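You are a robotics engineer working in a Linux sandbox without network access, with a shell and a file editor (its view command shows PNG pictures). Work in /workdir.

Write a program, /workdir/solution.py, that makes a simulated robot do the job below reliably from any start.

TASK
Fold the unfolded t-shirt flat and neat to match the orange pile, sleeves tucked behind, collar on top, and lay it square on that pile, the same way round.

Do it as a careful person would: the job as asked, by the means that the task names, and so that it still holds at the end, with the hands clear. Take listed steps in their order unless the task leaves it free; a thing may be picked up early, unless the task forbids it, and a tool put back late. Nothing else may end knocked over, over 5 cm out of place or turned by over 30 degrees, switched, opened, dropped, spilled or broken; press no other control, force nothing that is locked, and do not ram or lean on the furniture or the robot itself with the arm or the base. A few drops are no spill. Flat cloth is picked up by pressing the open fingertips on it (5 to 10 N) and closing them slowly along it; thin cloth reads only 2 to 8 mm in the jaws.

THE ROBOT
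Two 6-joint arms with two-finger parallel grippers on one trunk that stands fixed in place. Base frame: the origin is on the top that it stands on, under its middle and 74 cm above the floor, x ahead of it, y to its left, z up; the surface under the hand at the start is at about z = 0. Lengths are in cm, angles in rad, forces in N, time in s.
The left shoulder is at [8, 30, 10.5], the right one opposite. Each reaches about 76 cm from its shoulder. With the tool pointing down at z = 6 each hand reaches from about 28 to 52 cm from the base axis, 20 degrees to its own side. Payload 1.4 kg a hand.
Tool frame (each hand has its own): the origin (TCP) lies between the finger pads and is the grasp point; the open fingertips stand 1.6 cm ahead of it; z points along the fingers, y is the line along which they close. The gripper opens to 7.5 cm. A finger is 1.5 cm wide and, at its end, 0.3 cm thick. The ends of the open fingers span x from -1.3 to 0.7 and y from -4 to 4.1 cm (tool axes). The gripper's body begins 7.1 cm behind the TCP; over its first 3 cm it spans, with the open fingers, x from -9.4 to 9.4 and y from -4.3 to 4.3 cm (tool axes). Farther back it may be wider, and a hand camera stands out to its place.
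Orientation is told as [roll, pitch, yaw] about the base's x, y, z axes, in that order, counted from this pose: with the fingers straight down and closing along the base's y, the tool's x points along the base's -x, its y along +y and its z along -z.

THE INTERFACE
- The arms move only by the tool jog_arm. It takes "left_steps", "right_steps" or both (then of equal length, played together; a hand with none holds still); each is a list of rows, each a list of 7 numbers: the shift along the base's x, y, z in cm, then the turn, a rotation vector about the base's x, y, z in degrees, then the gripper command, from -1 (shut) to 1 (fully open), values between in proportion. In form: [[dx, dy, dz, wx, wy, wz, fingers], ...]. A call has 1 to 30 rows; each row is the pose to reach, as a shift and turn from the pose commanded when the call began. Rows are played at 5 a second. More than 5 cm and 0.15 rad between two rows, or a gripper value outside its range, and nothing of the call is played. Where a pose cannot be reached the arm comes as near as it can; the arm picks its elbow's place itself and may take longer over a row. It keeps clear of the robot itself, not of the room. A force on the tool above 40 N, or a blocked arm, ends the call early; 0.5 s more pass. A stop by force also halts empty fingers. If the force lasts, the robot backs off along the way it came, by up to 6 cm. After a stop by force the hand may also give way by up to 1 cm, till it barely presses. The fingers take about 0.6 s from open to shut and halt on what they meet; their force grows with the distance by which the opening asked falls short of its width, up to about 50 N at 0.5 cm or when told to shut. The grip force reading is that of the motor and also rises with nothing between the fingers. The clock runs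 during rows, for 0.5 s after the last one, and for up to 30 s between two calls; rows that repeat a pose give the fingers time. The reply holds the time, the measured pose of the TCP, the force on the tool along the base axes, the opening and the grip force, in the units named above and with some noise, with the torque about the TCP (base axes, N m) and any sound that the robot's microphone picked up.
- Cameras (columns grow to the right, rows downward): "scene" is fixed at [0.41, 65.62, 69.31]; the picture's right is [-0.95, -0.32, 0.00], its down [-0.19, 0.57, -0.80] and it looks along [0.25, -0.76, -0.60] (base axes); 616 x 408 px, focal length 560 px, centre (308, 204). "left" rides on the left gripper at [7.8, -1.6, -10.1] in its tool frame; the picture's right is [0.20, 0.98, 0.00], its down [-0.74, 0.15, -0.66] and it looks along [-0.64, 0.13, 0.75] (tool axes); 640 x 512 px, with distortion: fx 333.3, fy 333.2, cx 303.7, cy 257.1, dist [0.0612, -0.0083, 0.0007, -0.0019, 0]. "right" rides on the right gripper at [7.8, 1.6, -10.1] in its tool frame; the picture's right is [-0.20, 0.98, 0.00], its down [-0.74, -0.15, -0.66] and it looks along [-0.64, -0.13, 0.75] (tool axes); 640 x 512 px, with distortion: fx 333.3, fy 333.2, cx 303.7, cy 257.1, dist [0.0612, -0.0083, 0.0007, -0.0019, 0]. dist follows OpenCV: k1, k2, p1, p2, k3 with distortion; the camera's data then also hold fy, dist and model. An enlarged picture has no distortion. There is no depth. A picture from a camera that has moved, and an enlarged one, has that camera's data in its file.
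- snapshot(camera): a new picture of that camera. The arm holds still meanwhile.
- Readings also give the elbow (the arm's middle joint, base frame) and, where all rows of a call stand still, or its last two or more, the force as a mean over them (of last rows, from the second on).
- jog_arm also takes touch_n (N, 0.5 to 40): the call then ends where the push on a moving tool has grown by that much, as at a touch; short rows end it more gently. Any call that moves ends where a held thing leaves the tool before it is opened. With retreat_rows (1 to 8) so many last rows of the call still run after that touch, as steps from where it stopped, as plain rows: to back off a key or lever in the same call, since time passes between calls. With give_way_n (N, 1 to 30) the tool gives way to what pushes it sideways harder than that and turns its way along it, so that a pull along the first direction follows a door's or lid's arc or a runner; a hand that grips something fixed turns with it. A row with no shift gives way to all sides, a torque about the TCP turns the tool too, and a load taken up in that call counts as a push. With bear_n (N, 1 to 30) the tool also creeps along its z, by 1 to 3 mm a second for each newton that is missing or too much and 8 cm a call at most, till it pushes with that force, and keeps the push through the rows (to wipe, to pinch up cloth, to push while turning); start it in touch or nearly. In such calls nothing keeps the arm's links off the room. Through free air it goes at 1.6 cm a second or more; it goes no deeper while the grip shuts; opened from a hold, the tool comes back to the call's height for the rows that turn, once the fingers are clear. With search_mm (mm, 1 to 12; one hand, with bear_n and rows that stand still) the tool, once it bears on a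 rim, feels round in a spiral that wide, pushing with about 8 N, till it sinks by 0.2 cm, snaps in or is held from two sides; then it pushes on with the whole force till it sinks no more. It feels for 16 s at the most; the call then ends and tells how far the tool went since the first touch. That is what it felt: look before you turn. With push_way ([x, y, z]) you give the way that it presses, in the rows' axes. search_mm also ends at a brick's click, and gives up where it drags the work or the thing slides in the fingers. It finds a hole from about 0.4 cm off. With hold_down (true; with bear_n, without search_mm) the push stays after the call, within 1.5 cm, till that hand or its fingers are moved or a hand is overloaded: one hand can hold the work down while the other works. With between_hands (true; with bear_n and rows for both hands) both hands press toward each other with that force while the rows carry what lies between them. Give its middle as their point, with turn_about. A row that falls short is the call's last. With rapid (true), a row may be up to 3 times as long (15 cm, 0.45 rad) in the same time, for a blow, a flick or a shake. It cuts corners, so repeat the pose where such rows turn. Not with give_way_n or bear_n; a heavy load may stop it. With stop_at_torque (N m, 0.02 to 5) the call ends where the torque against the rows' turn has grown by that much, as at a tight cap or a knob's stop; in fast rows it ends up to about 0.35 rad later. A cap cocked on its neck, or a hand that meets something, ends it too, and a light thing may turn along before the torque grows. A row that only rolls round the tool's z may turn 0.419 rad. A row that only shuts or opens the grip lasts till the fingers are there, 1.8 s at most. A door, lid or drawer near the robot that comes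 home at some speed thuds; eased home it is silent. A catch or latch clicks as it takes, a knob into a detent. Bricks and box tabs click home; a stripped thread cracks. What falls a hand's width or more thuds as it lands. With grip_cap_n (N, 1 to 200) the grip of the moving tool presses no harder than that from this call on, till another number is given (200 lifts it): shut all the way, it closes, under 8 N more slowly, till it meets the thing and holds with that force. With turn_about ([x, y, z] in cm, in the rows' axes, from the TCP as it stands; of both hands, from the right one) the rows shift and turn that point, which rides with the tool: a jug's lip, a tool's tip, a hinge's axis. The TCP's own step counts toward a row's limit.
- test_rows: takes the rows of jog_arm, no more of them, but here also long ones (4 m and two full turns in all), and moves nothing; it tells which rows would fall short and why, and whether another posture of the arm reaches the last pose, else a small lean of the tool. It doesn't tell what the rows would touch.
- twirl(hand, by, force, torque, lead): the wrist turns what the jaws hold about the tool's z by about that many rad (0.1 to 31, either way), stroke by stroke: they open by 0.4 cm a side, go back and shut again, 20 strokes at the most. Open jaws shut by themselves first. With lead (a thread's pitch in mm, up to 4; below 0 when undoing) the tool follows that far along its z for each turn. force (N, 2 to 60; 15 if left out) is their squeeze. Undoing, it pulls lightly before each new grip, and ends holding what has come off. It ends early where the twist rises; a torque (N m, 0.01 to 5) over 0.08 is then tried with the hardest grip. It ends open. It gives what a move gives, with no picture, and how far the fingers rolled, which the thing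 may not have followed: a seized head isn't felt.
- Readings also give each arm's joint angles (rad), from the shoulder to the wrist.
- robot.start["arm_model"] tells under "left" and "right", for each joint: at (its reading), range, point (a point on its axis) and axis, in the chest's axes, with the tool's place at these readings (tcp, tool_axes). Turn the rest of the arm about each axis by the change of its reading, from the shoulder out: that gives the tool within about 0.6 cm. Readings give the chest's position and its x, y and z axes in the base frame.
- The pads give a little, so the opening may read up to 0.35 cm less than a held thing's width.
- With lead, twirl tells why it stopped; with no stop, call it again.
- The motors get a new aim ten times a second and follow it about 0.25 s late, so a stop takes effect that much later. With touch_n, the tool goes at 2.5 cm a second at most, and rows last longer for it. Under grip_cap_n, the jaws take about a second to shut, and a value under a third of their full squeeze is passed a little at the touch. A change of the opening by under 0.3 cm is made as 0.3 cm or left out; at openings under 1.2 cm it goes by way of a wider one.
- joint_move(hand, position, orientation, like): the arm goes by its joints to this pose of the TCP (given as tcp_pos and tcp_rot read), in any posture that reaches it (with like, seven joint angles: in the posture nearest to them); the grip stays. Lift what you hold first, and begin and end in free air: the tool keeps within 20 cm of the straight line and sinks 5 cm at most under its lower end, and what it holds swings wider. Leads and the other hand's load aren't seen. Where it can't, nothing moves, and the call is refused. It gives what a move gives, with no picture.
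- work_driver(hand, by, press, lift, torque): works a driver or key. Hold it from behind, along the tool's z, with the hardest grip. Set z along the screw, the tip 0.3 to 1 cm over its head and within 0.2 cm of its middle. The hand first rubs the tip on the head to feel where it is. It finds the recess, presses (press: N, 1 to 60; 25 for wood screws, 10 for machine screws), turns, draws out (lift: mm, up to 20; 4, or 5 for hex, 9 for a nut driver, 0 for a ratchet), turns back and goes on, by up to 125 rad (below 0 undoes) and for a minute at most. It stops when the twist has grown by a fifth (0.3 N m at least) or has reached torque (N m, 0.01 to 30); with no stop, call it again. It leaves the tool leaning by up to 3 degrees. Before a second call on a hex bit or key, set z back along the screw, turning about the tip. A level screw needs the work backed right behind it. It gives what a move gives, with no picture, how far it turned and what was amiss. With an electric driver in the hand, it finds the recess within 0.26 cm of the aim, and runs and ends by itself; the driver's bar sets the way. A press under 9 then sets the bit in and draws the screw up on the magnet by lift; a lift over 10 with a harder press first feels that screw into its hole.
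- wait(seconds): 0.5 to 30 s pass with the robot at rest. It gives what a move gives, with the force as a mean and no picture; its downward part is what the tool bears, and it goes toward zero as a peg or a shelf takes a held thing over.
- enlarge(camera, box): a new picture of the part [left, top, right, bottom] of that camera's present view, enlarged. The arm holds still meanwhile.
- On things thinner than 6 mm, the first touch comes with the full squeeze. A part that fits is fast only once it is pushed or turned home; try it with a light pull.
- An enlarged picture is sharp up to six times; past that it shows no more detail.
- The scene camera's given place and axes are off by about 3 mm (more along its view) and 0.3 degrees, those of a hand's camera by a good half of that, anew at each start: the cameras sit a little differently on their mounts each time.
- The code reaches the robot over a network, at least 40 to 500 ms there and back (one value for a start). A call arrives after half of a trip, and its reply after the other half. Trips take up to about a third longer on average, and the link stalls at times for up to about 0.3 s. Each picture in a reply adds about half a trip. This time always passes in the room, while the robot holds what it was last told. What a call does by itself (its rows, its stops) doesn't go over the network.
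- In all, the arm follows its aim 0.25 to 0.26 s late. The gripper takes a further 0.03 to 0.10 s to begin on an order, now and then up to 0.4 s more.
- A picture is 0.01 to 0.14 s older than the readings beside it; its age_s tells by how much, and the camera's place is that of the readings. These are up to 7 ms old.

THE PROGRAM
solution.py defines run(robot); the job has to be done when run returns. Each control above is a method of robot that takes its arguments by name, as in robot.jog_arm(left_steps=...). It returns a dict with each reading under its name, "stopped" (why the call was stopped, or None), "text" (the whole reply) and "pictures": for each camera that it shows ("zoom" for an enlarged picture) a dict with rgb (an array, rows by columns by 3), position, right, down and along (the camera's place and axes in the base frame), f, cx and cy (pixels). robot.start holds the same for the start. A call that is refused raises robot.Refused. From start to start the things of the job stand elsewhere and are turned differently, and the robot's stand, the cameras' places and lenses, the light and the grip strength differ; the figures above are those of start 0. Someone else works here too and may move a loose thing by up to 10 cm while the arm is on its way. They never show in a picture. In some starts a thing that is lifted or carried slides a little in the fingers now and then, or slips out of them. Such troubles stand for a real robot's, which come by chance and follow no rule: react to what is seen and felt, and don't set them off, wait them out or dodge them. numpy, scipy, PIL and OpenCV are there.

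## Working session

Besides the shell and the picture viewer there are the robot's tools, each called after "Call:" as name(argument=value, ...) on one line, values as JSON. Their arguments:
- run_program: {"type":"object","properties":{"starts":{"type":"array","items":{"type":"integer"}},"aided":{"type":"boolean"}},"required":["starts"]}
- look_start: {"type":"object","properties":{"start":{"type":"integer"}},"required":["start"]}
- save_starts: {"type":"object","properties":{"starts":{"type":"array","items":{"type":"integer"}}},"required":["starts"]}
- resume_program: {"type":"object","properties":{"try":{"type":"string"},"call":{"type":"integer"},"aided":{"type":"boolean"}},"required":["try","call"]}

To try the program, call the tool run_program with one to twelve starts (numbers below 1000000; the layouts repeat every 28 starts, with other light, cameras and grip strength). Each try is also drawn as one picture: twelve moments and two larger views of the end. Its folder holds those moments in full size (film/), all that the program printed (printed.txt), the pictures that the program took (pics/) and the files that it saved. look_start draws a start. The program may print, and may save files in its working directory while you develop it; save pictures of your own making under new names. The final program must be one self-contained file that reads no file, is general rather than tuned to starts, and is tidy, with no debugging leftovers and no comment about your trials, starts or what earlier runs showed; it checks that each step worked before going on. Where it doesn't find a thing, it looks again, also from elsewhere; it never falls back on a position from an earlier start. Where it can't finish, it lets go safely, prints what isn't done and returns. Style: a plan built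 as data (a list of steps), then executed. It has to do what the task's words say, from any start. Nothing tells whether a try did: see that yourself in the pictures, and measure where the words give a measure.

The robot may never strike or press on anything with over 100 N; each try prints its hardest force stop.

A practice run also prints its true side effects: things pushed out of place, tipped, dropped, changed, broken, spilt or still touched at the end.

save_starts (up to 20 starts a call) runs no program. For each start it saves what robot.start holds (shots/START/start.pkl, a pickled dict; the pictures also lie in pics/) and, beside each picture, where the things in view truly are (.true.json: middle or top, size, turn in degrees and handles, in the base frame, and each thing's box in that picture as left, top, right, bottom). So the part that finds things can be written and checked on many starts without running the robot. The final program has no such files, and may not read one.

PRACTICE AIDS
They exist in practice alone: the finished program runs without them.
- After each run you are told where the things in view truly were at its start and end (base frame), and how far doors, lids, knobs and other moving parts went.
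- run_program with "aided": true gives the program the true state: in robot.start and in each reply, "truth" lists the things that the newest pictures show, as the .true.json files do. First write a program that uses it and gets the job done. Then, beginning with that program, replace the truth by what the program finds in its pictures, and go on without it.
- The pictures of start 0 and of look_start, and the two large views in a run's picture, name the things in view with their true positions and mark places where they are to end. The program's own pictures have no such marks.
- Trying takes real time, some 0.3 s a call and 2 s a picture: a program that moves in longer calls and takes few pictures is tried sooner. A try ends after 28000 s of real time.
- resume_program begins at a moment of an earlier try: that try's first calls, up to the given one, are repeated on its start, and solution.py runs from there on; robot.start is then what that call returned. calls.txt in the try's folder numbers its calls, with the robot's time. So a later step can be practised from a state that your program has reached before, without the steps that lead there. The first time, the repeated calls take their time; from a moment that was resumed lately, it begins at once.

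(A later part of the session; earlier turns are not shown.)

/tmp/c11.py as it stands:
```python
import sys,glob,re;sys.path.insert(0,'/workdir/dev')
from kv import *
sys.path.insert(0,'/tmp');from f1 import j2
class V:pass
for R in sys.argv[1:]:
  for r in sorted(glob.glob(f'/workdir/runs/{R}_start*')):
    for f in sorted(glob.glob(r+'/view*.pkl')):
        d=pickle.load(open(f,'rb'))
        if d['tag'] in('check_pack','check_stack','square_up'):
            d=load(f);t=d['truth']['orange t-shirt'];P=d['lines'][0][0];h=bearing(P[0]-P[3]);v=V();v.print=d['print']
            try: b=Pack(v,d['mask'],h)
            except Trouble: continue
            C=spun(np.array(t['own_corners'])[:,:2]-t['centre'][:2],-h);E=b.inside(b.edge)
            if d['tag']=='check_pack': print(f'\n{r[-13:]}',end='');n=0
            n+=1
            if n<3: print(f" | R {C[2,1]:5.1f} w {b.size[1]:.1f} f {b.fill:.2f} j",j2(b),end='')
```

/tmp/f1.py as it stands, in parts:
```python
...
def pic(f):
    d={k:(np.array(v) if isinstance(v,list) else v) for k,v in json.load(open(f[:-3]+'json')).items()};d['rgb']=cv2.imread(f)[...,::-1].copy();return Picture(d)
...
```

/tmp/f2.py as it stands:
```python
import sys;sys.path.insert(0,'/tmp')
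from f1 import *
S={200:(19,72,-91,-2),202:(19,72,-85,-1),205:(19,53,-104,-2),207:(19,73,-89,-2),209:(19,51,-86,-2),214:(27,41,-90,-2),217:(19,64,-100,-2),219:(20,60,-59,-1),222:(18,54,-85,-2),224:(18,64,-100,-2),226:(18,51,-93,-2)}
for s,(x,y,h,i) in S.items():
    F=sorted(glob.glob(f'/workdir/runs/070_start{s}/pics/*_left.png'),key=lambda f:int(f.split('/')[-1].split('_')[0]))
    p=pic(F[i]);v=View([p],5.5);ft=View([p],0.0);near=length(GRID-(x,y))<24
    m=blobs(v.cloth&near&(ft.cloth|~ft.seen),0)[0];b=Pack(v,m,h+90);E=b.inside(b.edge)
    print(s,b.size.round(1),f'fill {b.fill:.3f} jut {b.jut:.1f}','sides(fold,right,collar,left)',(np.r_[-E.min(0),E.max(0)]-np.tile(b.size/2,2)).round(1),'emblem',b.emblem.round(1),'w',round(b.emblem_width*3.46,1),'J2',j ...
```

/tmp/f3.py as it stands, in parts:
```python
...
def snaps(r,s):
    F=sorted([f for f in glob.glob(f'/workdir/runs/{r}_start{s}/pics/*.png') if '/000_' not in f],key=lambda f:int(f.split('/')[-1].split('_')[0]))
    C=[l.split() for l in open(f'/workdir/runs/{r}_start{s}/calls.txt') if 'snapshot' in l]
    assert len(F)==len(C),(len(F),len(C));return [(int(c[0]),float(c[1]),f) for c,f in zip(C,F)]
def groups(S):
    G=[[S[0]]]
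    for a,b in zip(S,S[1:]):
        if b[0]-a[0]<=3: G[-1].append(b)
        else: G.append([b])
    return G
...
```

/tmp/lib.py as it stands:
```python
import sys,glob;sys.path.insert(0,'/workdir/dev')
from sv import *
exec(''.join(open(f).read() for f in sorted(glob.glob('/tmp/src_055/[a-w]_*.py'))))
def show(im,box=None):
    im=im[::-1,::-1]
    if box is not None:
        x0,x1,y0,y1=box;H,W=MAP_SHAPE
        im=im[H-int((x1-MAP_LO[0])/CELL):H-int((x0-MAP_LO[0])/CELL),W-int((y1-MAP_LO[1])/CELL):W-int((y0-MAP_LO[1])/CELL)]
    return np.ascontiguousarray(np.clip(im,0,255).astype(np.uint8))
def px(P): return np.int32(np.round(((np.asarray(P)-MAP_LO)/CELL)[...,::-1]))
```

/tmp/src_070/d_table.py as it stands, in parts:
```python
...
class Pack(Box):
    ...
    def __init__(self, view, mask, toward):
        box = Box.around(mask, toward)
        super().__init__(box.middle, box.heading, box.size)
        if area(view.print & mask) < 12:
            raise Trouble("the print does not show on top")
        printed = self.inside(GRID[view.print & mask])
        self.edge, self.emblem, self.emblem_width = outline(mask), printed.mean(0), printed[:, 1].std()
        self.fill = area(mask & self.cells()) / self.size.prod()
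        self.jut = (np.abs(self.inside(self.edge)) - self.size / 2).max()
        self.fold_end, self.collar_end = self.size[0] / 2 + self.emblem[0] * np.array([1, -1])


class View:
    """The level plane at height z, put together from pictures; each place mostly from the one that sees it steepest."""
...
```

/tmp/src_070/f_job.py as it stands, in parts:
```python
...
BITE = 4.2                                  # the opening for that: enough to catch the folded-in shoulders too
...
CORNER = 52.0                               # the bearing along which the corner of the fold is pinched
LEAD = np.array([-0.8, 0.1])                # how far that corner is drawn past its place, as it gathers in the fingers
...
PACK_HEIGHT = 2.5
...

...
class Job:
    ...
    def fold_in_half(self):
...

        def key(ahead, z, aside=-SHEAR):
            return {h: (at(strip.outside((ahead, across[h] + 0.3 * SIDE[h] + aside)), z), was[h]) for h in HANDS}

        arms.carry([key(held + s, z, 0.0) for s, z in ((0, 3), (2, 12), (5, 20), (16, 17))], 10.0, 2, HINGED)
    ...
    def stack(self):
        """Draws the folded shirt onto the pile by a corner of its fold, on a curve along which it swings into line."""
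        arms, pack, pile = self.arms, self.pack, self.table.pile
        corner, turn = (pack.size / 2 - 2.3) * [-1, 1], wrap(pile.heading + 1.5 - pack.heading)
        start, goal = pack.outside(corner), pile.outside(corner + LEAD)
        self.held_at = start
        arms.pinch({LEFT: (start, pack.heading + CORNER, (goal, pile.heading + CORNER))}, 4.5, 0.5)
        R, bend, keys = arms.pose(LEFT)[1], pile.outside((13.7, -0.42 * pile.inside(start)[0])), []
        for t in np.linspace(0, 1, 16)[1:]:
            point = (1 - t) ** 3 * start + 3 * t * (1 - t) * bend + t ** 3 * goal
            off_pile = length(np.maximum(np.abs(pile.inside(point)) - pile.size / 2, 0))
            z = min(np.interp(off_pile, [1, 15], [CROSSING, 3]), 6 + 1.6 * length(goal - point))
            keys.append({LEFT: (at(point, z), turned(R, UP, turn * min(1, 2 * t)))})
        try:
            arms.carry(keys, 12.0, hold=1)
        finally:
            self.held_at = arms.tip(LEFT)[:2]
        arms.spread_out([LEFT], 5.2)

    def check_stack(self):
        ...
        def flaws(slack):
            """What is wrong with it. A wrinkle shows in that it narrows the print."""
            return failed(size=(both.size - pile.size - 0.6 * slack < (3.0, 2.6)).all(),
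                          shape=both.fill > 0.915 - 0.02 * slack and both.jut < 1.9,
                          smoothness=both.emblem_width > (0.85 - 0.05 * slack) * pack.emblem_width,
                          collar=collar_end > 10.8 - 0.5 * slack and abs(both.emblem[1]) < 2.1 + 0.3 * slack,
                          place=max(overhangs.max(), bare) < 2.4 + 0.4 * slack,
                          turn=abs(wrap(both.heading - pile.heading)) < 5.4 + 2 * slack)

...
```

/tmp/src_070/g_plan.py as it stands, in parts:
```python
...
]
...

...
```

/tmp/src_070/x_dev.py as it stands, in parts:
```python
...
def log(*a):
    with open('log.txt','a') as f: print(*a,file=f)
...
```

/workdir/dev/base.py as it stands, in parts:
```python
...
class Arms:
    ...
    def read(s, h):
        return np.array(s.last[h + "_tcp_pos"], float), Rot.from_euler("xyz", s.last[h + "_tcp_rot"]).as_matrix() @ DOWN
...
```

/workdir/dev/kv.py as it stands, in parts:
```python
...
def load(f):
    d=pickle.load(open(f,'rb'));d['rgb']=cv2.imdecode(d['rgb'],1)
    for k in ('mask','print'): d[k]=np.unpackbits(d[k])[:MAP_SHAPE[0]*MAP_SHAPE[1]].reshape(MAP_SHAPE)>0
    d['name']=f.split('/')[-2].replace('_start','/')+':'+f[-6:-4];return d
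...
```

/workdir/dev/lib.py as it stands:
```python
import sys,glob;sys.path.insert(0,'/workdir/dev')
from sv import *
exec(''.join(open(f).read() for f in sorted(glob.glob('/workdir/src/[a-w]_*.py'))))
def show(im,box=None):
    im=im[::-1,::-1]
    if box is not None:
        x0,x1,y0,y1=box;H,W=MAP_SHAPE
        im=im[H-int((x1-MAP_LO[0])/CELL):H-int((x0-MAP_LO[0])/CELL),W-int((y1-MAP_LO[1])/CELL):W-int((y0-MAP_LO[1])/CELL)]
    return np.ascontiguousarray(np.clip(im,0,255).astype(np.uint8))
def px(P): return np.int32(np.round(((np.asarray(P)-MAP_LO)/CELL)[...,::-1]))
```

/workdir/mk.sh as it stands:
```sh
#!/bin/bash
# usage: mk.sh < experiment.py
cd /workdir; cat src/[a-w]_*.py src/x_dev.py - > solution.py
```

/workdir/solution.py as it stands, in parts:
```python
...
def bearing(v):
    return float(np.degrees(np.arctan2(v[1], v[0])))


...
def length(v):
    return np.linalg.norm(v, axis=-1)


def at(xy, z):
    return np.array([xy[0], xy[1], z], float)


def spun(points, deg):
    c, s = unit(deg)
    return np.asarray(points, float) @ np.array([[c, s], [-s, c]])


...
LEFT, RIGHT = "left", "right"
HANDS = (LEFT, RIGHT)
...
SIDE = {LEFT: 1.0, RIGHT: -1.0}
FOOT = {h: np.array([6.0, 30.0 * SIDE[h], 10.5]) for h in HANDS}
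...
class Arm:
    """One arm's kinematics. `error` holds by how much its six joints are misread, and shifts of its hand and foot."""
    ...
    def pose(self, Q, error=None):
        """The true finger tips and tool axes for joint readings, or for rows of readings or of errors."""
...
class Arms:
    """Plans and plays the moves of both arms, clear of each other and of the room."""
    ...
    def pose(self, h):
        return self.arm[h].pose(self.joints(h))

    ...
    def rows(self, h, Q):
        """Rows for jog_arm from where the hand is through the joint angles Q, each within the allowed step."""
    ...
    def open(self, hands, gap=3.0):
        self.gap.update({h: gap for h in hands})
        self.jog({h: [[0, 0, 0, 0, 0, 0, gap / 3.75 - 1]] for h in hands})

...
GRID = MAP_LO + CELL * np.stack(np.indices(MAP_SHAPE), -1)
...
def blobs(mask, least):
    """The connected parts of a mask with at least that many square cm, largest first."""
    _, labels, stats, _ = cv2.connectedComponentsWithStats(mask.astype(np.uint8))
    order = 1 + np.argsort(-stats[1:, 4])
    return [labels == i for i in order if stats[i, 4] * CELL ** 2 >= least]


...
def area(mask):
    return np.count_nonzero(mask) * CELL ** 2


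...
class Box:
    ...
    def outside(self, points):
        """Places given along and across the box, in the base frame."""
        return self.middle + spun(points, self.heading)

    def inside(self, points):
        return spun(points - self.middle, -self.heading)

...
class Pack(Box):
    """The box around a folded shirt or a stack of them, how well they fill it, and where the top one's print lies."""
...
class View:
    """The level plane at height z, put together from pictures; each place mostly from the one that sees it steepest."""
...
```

View /tmp/m.png

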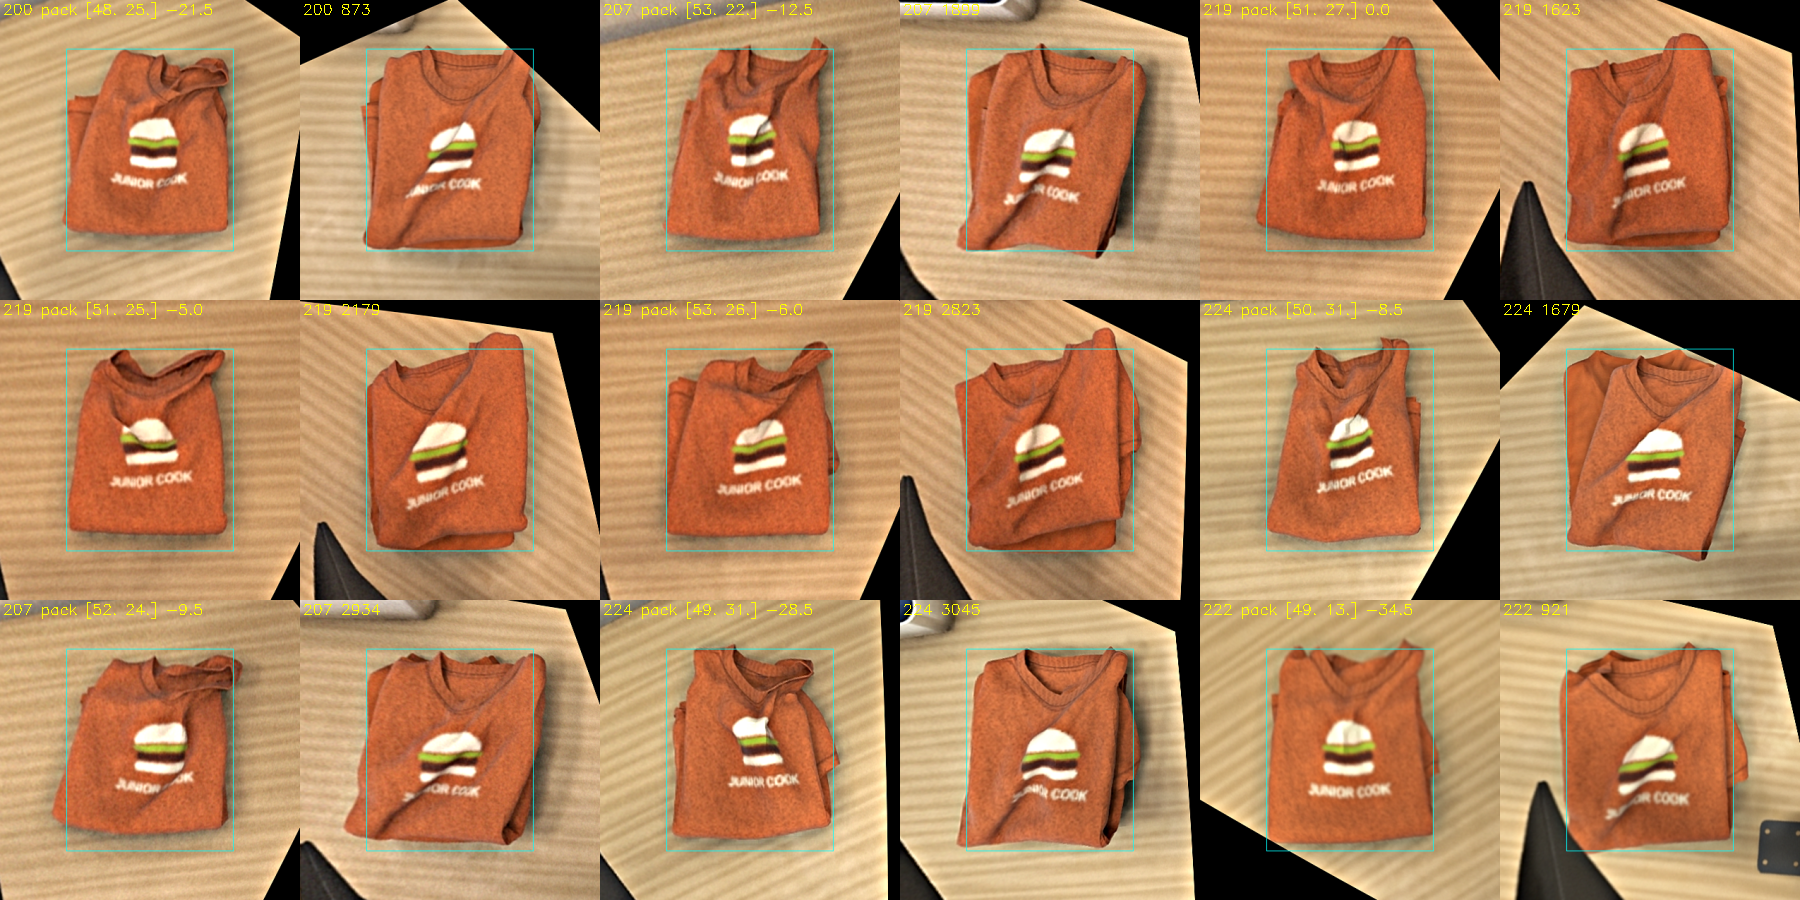

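```bash
cd /workdir && echo "" | ./mk.sh; cat > /tmp/h1.py <<'E'
import sys,glob,re;sys.path.insert(0,'/workdir/dev')
from kv import *
class V:pass
arm={h:Arm(h) for h in HANDS};rows=[]
for R in sys.argv[1:]:
  for r in sorted(glob.glob(f'/workdir/runs/{R}_start*')):
    L=open(r+'/log.txt').read().split('\n')
    for i,l in enumerate(L):
        if l.startswith('STEP fold_in_half'):
            blk=[];k=i+1
            while k<len(L) and not L[k].startswith('STEP'): blk.append(L[k]);k+=1
            kp=[m for m in L[k:k+40] if 'KEEP' in m and 'check_pack' in m]
            hi=[n for n,m in enumerate(blk) if m.startswith('   hem')]
            if not kp or not hi: continue
            J=[m for m in blk[hi[0]:] if m.startswith('t=')]
            def P(m):
                g=re.search(r' ([lr]) tip \[(.*?)\] err \[(.*?)\] q \[(.*?)\].*gap ([\d.]+)',m);return g[1],np.array(g[2].split(),float),np.array(g[4].split(),float),float(g[5])
            J=[P(m) for m in J];n=[a for a,j in enumerate(J) if j[3]>2][0];rel={j[0]:j for j in J[n-2:n]}
            d=load(f"{r}/view{int(kp[0].split()[1]):02d}.pkl");t=d['truth']['orange t-shirt'];Pl=d['lines'][0][0];h=bearing(Pl[0]-Pl[3]);v=V();v.print=d['print']
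            try: b=Pack(v,d['mask'],h)
            except Trouble: continue
            n0=spun(np.array(t['neck'][:2])-t['centre'][:2],-h)[1];E=b.inside(b.edge);top=E[E[:,0]>b.size[0]/2-4][:,1]
            o=[]
            for hh,key in ((LEFT,'l'),(RIGHT,'r')):
                Rr=arm[hh].pose(rel[key][2])[1];z=spun(Rr[:2,2],-h);o+=[length(rel[key][1][:2]-FOOT[hh][:2]),np.degrees(np.arcsin(z[0])),np.degrees(np.arcsin(z[1]))]
            rows.append((o[3],f"{r[-12:]} h{h:4.0f} L r{o[0]:3.0f} fw{o[1]:4.0f} lf{o[2]:4.0f} | R r{o[3]:3.0f} fw{o[4]:4.0f} lf{o[5]:4.0f} | span {length(rel['l'][1]-rel['r'][1]):4.1f} z {rel['l'][1][2]:.1f} {rel['r'][1][2]:.1f} | n0 {n0:4.1f} fill {b.fill:.2f} collar {b.collar_end:4.1f} top {top.min():5.1f} {top.max():4.1f}"))
for _,s in sorted(rows): print(s)
E
python /tmp/h1.py 058 059 065; cp /tmp/final_070.py solution.py
```

```text
059_start158 h -43 L r 53 fw  16 lf -14 | R r 40 fw -16 lf  31 | span 14.2 z 2.7 2.6 | n0 -3.3 fill 0.90 collar 10.9 top -10.0  5.1
058_start156 h -27 L r 53 fw  10 lf  -9 | R r 47 fw   3 lf  29 | span 15.3 z 2.5 2.6 | n0  0.2 fill 0.92 collar 10.9 top  -8.8  6.5
058_start145 h -41 L r 55 fw  18 lf  -6 | R r 49 fw  -2 lf  39 | span 14.4 z 2.7 2.6 | n0  2.2 fill 0.89 collar 11.4 top  -6.6  9.0
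065_start175 h -27 L r 53 fw  19 lf -25 | R r 54 fw   2 lf  28 | span 15.3 z 2.3 2.6 | n0 -1.5 fill 0.87 collar 10.4 top  -9.5  6.4
059_start157 h -28 L r 53 fw  19 lf -14 | R r 56 fw   3 lf  28 | span 14.6 z 2.4 2.7 | n0 -1.1 fill 0.93 collar 11.3 top  -9.3  6.4
058_start147 h -24 L r 52 fw  17 lf -24 | R r 56 fw   3 lf  31 | span 14.3 z 2.7 2.9 | n0 -3.7 fill 0.91 collar 11.0 top  -9.7  6.7
058_start153 h -26 L r 51 fw  21 lf -26 | R r 56 fw   5 lf  30 | span 14.6 z 2.5 2.4 | n0 -0.1 fill 0.96 collar 12.1 top  -8.7  7.7
059_start164 h -34 L r 54 fw  30 lf -25 | R r 57 fw   1 lf  29 | span 15.2 z 2.4 2.6 | n0 -3.3 fill 0.96 collar 11.3 top -10.0  8.3
058_start142 h -35 L r 54 fw  29 lf -25 | R r 57 fw  -4 lf  41 | span 14.5 z 2.6 2.6 | n0 -1.8 fill 0.93 collar 11.7 top  -9.3  7.7
059_start157 h -31 L r 54 fw  20 lf -12 | R r 58 fw   2 lf  40 | span 14.3 z 2.5 2.8 | n0 -2.7 fill 0.89 collar 11.9 top  -9.8  7.4
058_start149 h -25 L r 52 fw  21 lf -24 | R r 59 fw   3 lf  41 | span 14.4 z 2.5 2.5 | n0 -2.8 fill 0.94 collar 11.4 top  -9.0  8.7
059_start168 h -27 L r 48 fw  18 lf -12 | R r 66 fw   7 lf  47 | span 15.6 z 2.5 2.5 | n0  1.8 fill 0.86 collar 11.3 top  -7.7 12.5
059_start150 h -10 L r 55 fw  20 lf -19 | R r 67 fw  16 lf  43 | span 15.9 z 2.5 2.6 | n0 -1.7 fill 0.87 collar  9.7 top -10.7  8.5
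065_start189 h -16 L r 53 fw  21 lf -19 | R r 67 fw  20 lf  43 | span 15.3 z 2.5 2.9 | n0 -3.5 fill 0.92 collar 10.9 top -10.3  7.3
065_start169 h  -7 L r 53 fw  16 lf -27 | R r 67 fw  33 lf  31 | span 14.3 z 2.5 2.6 | n0 -1.5 fill 0.92 collar 11.6 top  -8.6  7.0
059_start152 h -10 L r 52 fw  21 lf -29 | R r 67 fw  28 lf  37 | span 14.6 z 2.6 2.4 | n0 -1.1 fill 0.90 collar 11.7 top  -9.2  6.6
058_start143 h -18 L r 53 fw  21 lf -18 | R r 67 fw  19 lf  44 | span 14.7 z 2.5 2.6 | n0 -3.2 fill 0.93 collar 12.2 top  -9.3  5.8
065_start196 h -20 L r 50 fw  14 lf -13 | R r 67 fw -12 lf  51 | span 14.6 z 2.7 2.4 | n0 -1.0 fill 0.93 collar 12.0 top  -9.2  6.9
058_start141 h  -9 L r 53 fw  17 lf -29 | R r 67 fw  32 lf  32 | span 15.0 z 2.5 2.9 | n0  0.6 fill 0.91 collar 12.1 top  -7.9  8.7
059_start150 h -20 L r 55 fw  21 lf  -9 | R r 68 fw  21 lf  41 | span 14.5 z 2.6 2.8 | n0 -2.6 fill 0.89 collar 10.1 top  -8.5  6.0
059_start159 h -24 L r 51 fw  22 lf -20 | R r 68 fw  15 lf  45 | span 15.5 z 2.5 2.4 | n0  0.2 fill 0.95 collar 11.9 top  -8.3  8.8
059_start160 h -11 L r 53 fw  23 lf -27 | R r 68 fw  29 lf  40 | span 14.8 z 2.5 2.7 | n0 -1.9 fill 0.87 collar 10.6 top  -7.9 10.0
058_start146 h  -8 L r 55 fw  22 lf -29 | R r 69 fw  29 lf  39 | span 14.6 z 2.6 2.8 | n0 -1.0 fill 0.92 collar 10.1 top  -8.6  6.7
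058_start140 h  -7 L r 55 fw  22 lf -27 | R r 70 fw  28 lf  44 | span 14.9 z 2.5 2.6 | n0 -1.0 fill 0.93 collar 10.8 top  -8.5  8.4
059_start154 h  -4 L r 53 fw  20 lf -28 | R r 71 fw  27 lf  40 | span 14.4 z 2.4 2.7 | n0  0.2 fill 0.92 collar 10.9 top  -8.3  7.3
058_start148 h  -2 L r 56 fw  21 lf -28 | R r 72 fw  23 lf  49 | span 14.7 z 2.5 2.6 | n0 -1.8 fill 0.90 collar 11.2 top  -9.3  7.5
059_start163 h  -5 L r 54 fw  18 lf -19 | R r 72 fw  35 lf  39 | span 14.6 z 2.5 2.4 | n0 -2.0 fill 0.90 collar 10.7 top  -9.9  6.1
```

```bash
cd /workdir && echo "" | ./mk.sh; cat > /tmp/h2.py <<'E'
import sys,glob,re;sys.path.insert(0,'/workdir/dev');sys.path.insert(0,'/tmp')
from kv import *
from f3 import snaps,groups,pic
class V:pass
def prof(b):
    a,c=b.inside(b.edge).T;o=[]
    for s in (1,-1):
        k=(s*c>3)&(a>0);i=np.argmax(a[k]);o+=[a[k][i]+b.size[0]/2,np.max(s*c[a>b.size[0]/2-4])*s]
    f=[np.median(a[(s*c>3)&(s*c<7)&(a<0)]) for s in (1,-1)]
    return np.r_[o,f[1]-f[0],b.emblem[1]]
A=[]
for R in ('058','059','065'):
  for f in sorted(glob.glob(f'/workdir/runs/{R}_start*/view*.pkl')):
    if pickle.load(open(f,'rb'))['tag']=='check_pack':
        d=load(f);P=d['lines'][0][0];v=V();v.print=d['print'];b=Pack(v,d['mask'],bearing(P[0]-P[3]));A.append(np.r_[length(b.middle-FOOT[RIGHT][:2]),prof(b)])
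A=np.array(A);np.set_printoptions(precision=1,suppress=True)
print('r, left ahead, left y, right ahead, right y, fold slant, emblem y')
for k in (A[:,0]<62,A[:,0]>=62): print(k.sum(),np.median(A[k],0),A[k].std(0))
PILE={200:(19,72),202:(19,72),205:(19,53),207:(19,73),209:(19,51),212:(26,42),214:(27,41),217:(19,64),219:(20,60),222:(18,54),224:(18,64),226:(18,51)}
for s,mid in PILE.items():
    T=[float(l.split()[0]) for l in open(f'/workdir/runs/070_start{s}/printed.txt') if 'square on' in l]+[9999]
    for t in T:
        G=groups([k for k in snaps('070',s) if k[1]<=t+1]);best=None
        for k in G[-2][-2:]:
            p=pic(k[2]);v=View([p],2.5);ft=View([p],0);B=blobs(v.cloth&(ft.cloth|~ft.seen)&(length(GRID-mid)>16),250)
            if B and (best is None or area(B[0])>area(best[1])): best=v,B[0]
        if best:
            b=Pack(*best,-10);print(s,t,np.r_[length(b.middle-FOOT[RIGHT][:2]),prof(b)],b.size,round(b.fill,2))
E
python /tmp/h2.py; cp /tmp/final_070.py solution.py
```

```text
r, left ahead, left y, right ahead, right y, fold slant, emblem y
6 [56.1 20.5  6.6 21.  -9.2 -0.1 -1.1] [5.3 0.8 1.2 0.9 1.1 0.6 1. ]
21 [71.8 20.8  7.4 21.  -9.2  0.  -0.5] [4.2 0.7 1.5 1.  0.8 0.6 1.2]
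200 873.0 [69.7 20.4  5.3 19.7 -9.1 -0.1 -0.5] [19.9 18.1] 0.92
200 9999 [70.3 20.   6.2 18.8 -8.9 -0.1 -0.3] [18.7 17.6] 0.9
202 9999 [76.  20.9  8.8 21.9 -9.5 -0.1 -0.7] [21.  19.2] 0.95
205 9999 [64.  20.9  7.6 22.1 -8.1 -0.3 -0. ] [20.9 18.2] 0.92
207 1899.0 [71.1 20.6  5.1 22.1 -9.3 -0.  -0.7] [21.1 16.8] 0.89
207 9999 [ 71.7  19.2   6.7  19.7 -11.1  -0.1  -1.7] [19.2 18.9] 0.89
209 9999 [ 65.5  22.7   7.9  23.6 -10.1   0.1  -1.4] [22.7 19.4] 0.95
212 9999 [52.4 20.1  6.8 20.4 -8.7 -0.3 -0.9] [20.  17.1] 0.93
214 9999 [51.7 22.4  4.5 21.4 -8.9 -1.1 -1.5] [21.8 18.1] 0.87
217 9999 [71.4 20.1  6.6 19.8 -9.  -0.1 -1.1] [19.8 18. ] 0.91
219 1623.0 [73.6 20.4  6.3 22.6 -8.5 -0.6 -1.3] [21.1 18.3] 0.89
219 2179.0 [72.1 20.1  6.9 20.5 -8.   0.1 -0.1] [20.1 17.2] 0.9
219 2823.0 [74.  19.5  9.  21.4 -8.9  0.1 -1.2] [20.  18.8] 0.92
219 9999 [74.  21.   6.8 23.1 -9.5  0.4 -0.6] [22.1 18. ] 0.89
222 9999 [60.9 21.7  8.4 22.4 -7.9  0.7  0.4] [21.5 18.4] 0.92
224 1679.0 [76.3 21.4  5.8 22.6 -7.   0.3 -0.5] [21.5 16.4] 0.88
224 9999 [74.3 21.5  6.9 20.2 -6.8  0.7 -0.6] [21.3 17.7] 0.88
226 9999 [60.2 20.9  7.6 20.9 -9.4 -0.  -1.3] [20.8 18.1] 0.93
```

```bash
cd /workdir && python - <<'E'
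def sub(f,a,b):
    f='src/'+f;s=open(f).read();assert s.count(a)==1,(f,a,s.count(a));open(f,'w').write(s.replace(a,b))
sub('d_table.py',"""        self.jut = (np.abs(self.inside(self.edge)) - self.size / 2).max()
""","""        self.jut = (np.abs(self.inside(self.edge)) - self.size / 2).max()
        along, across = self.inside(self.edge).T
        flanks = [side * across[(side * across > 0) & (np.abs(along) < self.size[0] / 2 - 2.5)] for side in (1, -1)]
        self.bulge = max(flank.max() - np.percentile(flank, 25) for flank in flanks)
""")
E
echo "" | ./mk.sh; sed -i "s/'J2',j2(b))/'J2',round(b.bulge,2))/" /tmp/f2.py; python /tmp/f2.py | awk '{printf "%s:%s ", $1,$NF}'; echo; sed -i "s/j2(b),end/round(b.bulge,1),end/" /tmp/c11.py; python /tmp/c11.py 057 058 059 065 | awk -F'|' 'NF>2{print $1,$3}' | awk '{printf "%s R%s w%s b%s;  ", substr($1,2,3) substr($1,11),$3,$5,$NF}'; cp /tmp/final_070.py solution.py
```

```text
200:1.05 202:0.4 205:0.4 207:0.81 209:0.42 214:0.48 217:0.93 219:0.76 222:1.49 224:1.86 226:0.43 
057112 R1.4 w19.1 b2.0;  057114 R-6.7 w19.0 b0.5;  057119 R-4.3 w19.1 b0.4;  057133 R-5.1 w18.8 b1.8;  057133 R4.3 w18.7 b1.5;  057134 R-5.5 w17.7 b1.1;  057137 R1.1 w19.2 b1.4;  057138 R-10.5 w19.7 b1.6;  057139 R5.6 w18.4 b0.7;  058140 R0.2 w18.8 b1.2;  058141 R2.1 w19.5 b1.3;  058142 R4.3 w19.8 b1.0;  058143 R-6.2 w18.0 b0.6;  058145 R-5.2 w19.9 b1.4;  058146 R2.4 w17.3 b1.9;  058147 R-7.3 w19.4 b0.9;  058148 R-3.1 w17.6 b0.4;  058149 R-0.7 w18.5 b0.6;  058153 R3.0 w18.9 b1.0;  058156 R-2.9 w19.9 b0.3;  059150 R0.2 w19.6 b1.4;  059152 R-1.9 w18.0 b0.6;  059154 R3.5 w17.4 b0.6;  059157 R2.5 w20.2 b0.9;  059157 R2.3 w19.0 b0.9;  059158 R5.4 w18.4 b1.3;  059159 R-5.2 w19.4 b0.9;  059163 R3.1 w18.0 b0.7;  059164 R-7.3 w20.8 b0.9;  065169 R3.5 w17.4 b0.4;  065175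 R-2.4 w18.1 b1.6;  065189 R-0.5 w17.6 b0.8;  065196 R-9.6 w23.6 b3.3;  
```

```bash
cd /workdir && python - <<'E'
def sub(f,a,b):
    f='src/'+f;s=open(f).read();assert s.count(a)==1,(f,a,s.count(a));open(f,'w').write(s.replace(a,b))
sub('f_job.py',"""                          smoothness=""","""                          sides=both.bulge < 1.4 + 0.5 * slack,
                          smoothness=""")
sub('f_job.py',"SHEAR = 1.0 ","SHEAR = 0.6 ")
sub('f_job.py',"LEAD = np.array([-0.8, 0.1])","LEAD = np.array([-0.8, 0.3])")
sub('f_job.py',"CROSSING = 13.5 ","CROSSING = 12.0 ")
sub('f_job.py',"PATIENCE = 2500.0 ","PATIENCE = 3600.0 ")
sub('g_plan.py',"40, 3600.0 ","60, 5000.0 ")
sub('f_job.py',"pile.outside((13.7, -0.42 * pile.inside(start)[0]))","pile.outside((13.7, -1.3 - 0.33 * pile.inside(start)[0]))")
sub('f_job.py',"""        def key(ahead, z, aside=-SHEAR):
            return {h: (at(strip.outside((ahead, across[h] + 0.3 * SIDE[h] + aside)), z), was[h]) for h in HANDS}
""","""        def key(ahead, z, over=1.0):
            places = {h: np.array([ahead, across[h] + 0.3 * SIDE[h]]) + over * AIM[h] for h in HANDS}
            return {h: (at(strip.outside(places[h]), z), was[h]) for h in HANDS}
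""")
sub('f_job.py',"CORNER = 52.0 ","""# How far from its place each hand lays the collar end, against that lag and the stretch toward the right shoulder.
AIM = {LEFT: np.array([0.2, 0.3 - SHEAR]), RIGHT: np.array([-0.3, -0.1 - SHEAR])}
CORNER = 52.0 """)
E
diff <(cat /tmp/src_070/[a-w]_*.py) <(cat src/[a-w]_*.py); echo "" | ./mk.sh; timeout 200 python dev/dry.py 0 23; python /tmp/c8.py 059 065 | awk '{printf "%s %s; ", $1, $NF}'
cat src/[a-w]_*.py > /tmp/final_071.py
cat /tmp/final_071.py - > solution.py <<'E'


# Practice only: ends the try when the real time left for it has run out.
import time


class OutOfTime(Exception):
    pass


_jog, _attempt, _run, BEGAN = Arms.jog, attempt, run, [0.0]


def jog(self, rows, **options):
    if time.time() - BEGAN[0] > 6150:
        raise OutOfTime()
    _jog(self, rows, **options)


def attempt(job, name, action, *arguments):
    if time.time() - BEGAN[0] > 5350 and action.__name__ in ("take_out", "draw_out", "take_back"):
        raise OutOfTime()
    return _attempt(job, name, action, *arguments)


def run(robot):
    BEGAN[0], Arms.jog = time.time(), jog
    try:
        _run(robot)
    except OutOfTime:
        print("cut off by the practice limit")
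E
python -c "import solution"
```

```text
742a743,745
>         along, across = self.inside(self.edge).T
>         flanks = [side * across[(side * across > 0) & (np.abs(along) < self.size[0] / 2 - 2.5)] for side in (1, -1)]
>         self.bulge = max(flank.max() - np.percentile(flank, 25) for flank in flanks)
966c969,971
< SHEAR = 1.0                                 # how far the lower half lags when the folded shirt is drawn leftward
---
> SHEAR = 0.6                                 # how far the lower half lags when the folded shirt is drawn leftward
> # How far from its place each hand lays the collar end, against that lag and the stretch toward the right shoulder.
> AIM = {LEFT: np.array([0.2, 0.3 - SHEAR]), RIGHT: np.array([-0.3, -0.1 - SHEAR])}
968,969c973,974
< LEAD = np.array([-0.8, 0.1])                # how far that corner is drawn past its place, as it gathers in the fingers
< CROSSING = 13.5                             # its height over the pile: lower, it drags the pile; higher, it wrinkles
---
> LEAD = np.array([-0.8, 0.3])                # how far that corner is drawn past its place, as it gathers in the fingers
> CROSSING = 12.0                             # its height over the pile: lower, it drags the pile; higher, it wrinkles
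971c976
< PATIENCE = 2500.0                           # after that many seconds, a fold is no longer undone for small flaws
---
> PATIENCE = 3600.0                           # after that many seconds, a fold is no longer undone for small flaws
1229,1230c1234,1236
<         def key(ahead, z, aside=-SHEAR):
<             return {h: (at(strip.outside((ahead, across[h] + 0.3 * SIDE[h] + aside)), z), was[h]) for h in HANDS}
---
>         def key(ahead, z, over=1.0):
>             places = {h: np.array([ahead, across[h] + 0.3 * SIDE[h]]) + over * AIM[h] for h in HANDS}
>             return {h: (at(strip.outside(places[h]), z), was[h]) for h in HANDS}
1256c1262
<         R, bend, keys = arms.pose(LEFT)[1], pile.outside((13.7, -0.42 * pile.inside(start)[0])), []
---
>         R, bend, keys = arms.pose(LEFT)[1], pile.outside((13.7, -1.3 - 0.33 * pile.inside(start)[0])), []
1280a1287
>                           sides=both.bulge < 1.4 + 0.5 * slack,
1322c1329
< MOST_SETBACKS, LATEST = 40, 3600.0           # after that many setbacks or seconds, no step is begun again
---
> MOST_SETBACKS, LATEST = 60, 5000.0           # after that many setbacks or seconds, no step is begun again
0 0 line [48.0, -1.0] 90 spread [52.0, 24.0] 170 flat [22.0, 33.0] -10 cl -2.2 at [ 10.  -23.8]
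   lay_flat  elbow=0.6 axis=24.2 tub=1.6 arm=2.8 route=0.0 turn=84.0 tilt=42.6 unlevel=0.3
23 0 line [44.0, -1.0] 85 spread [51.0, 21.0] 165 flat [21.0, 33.0] -10 cl -1.2 at [ 10.  -23.8]
059/150:11 place; 059/152:20 ok; 059/154:23 ok; 059/157:15 place; 059/157:26 ok; 059/158:38 ok; 059/159:13 ok; 059/163:16 ok; 059/164:34 place; 065/169:11 ok; 065/175:12 smoothness; 065/189:18 smoothness; 065/196:20 turn; 
```

```bash
cd /workdir && NOW=$(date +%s) && sed -i "s/    BEGAN\[0\], Arms.jog = time.time(), jog/    BEGAN[0], Arms.jog = $NOW if 0 < time.time() - $NOW < 9000 else time.time(), jog/" solution.py && tail -12 solution.py && python -c "import solution"
```

```text
def attempt(job, name, action, *arguments):
    if time.time() - BEGAN[0] > 5350 and action.__name__ in ("take_out", "draw_out", "take_back"):
        raise OutOfTime()
    return _attempt(job, name, action, *arguments)


def run(robot):
    BEGAN[0], Arms.jog = 1798187882 if 0 < time.time() - 1798187882 < 9000 else time.time(), jog
    try:
        _run(robot)
    except OutOfTime:
        print("cut off by the practice limit")
```

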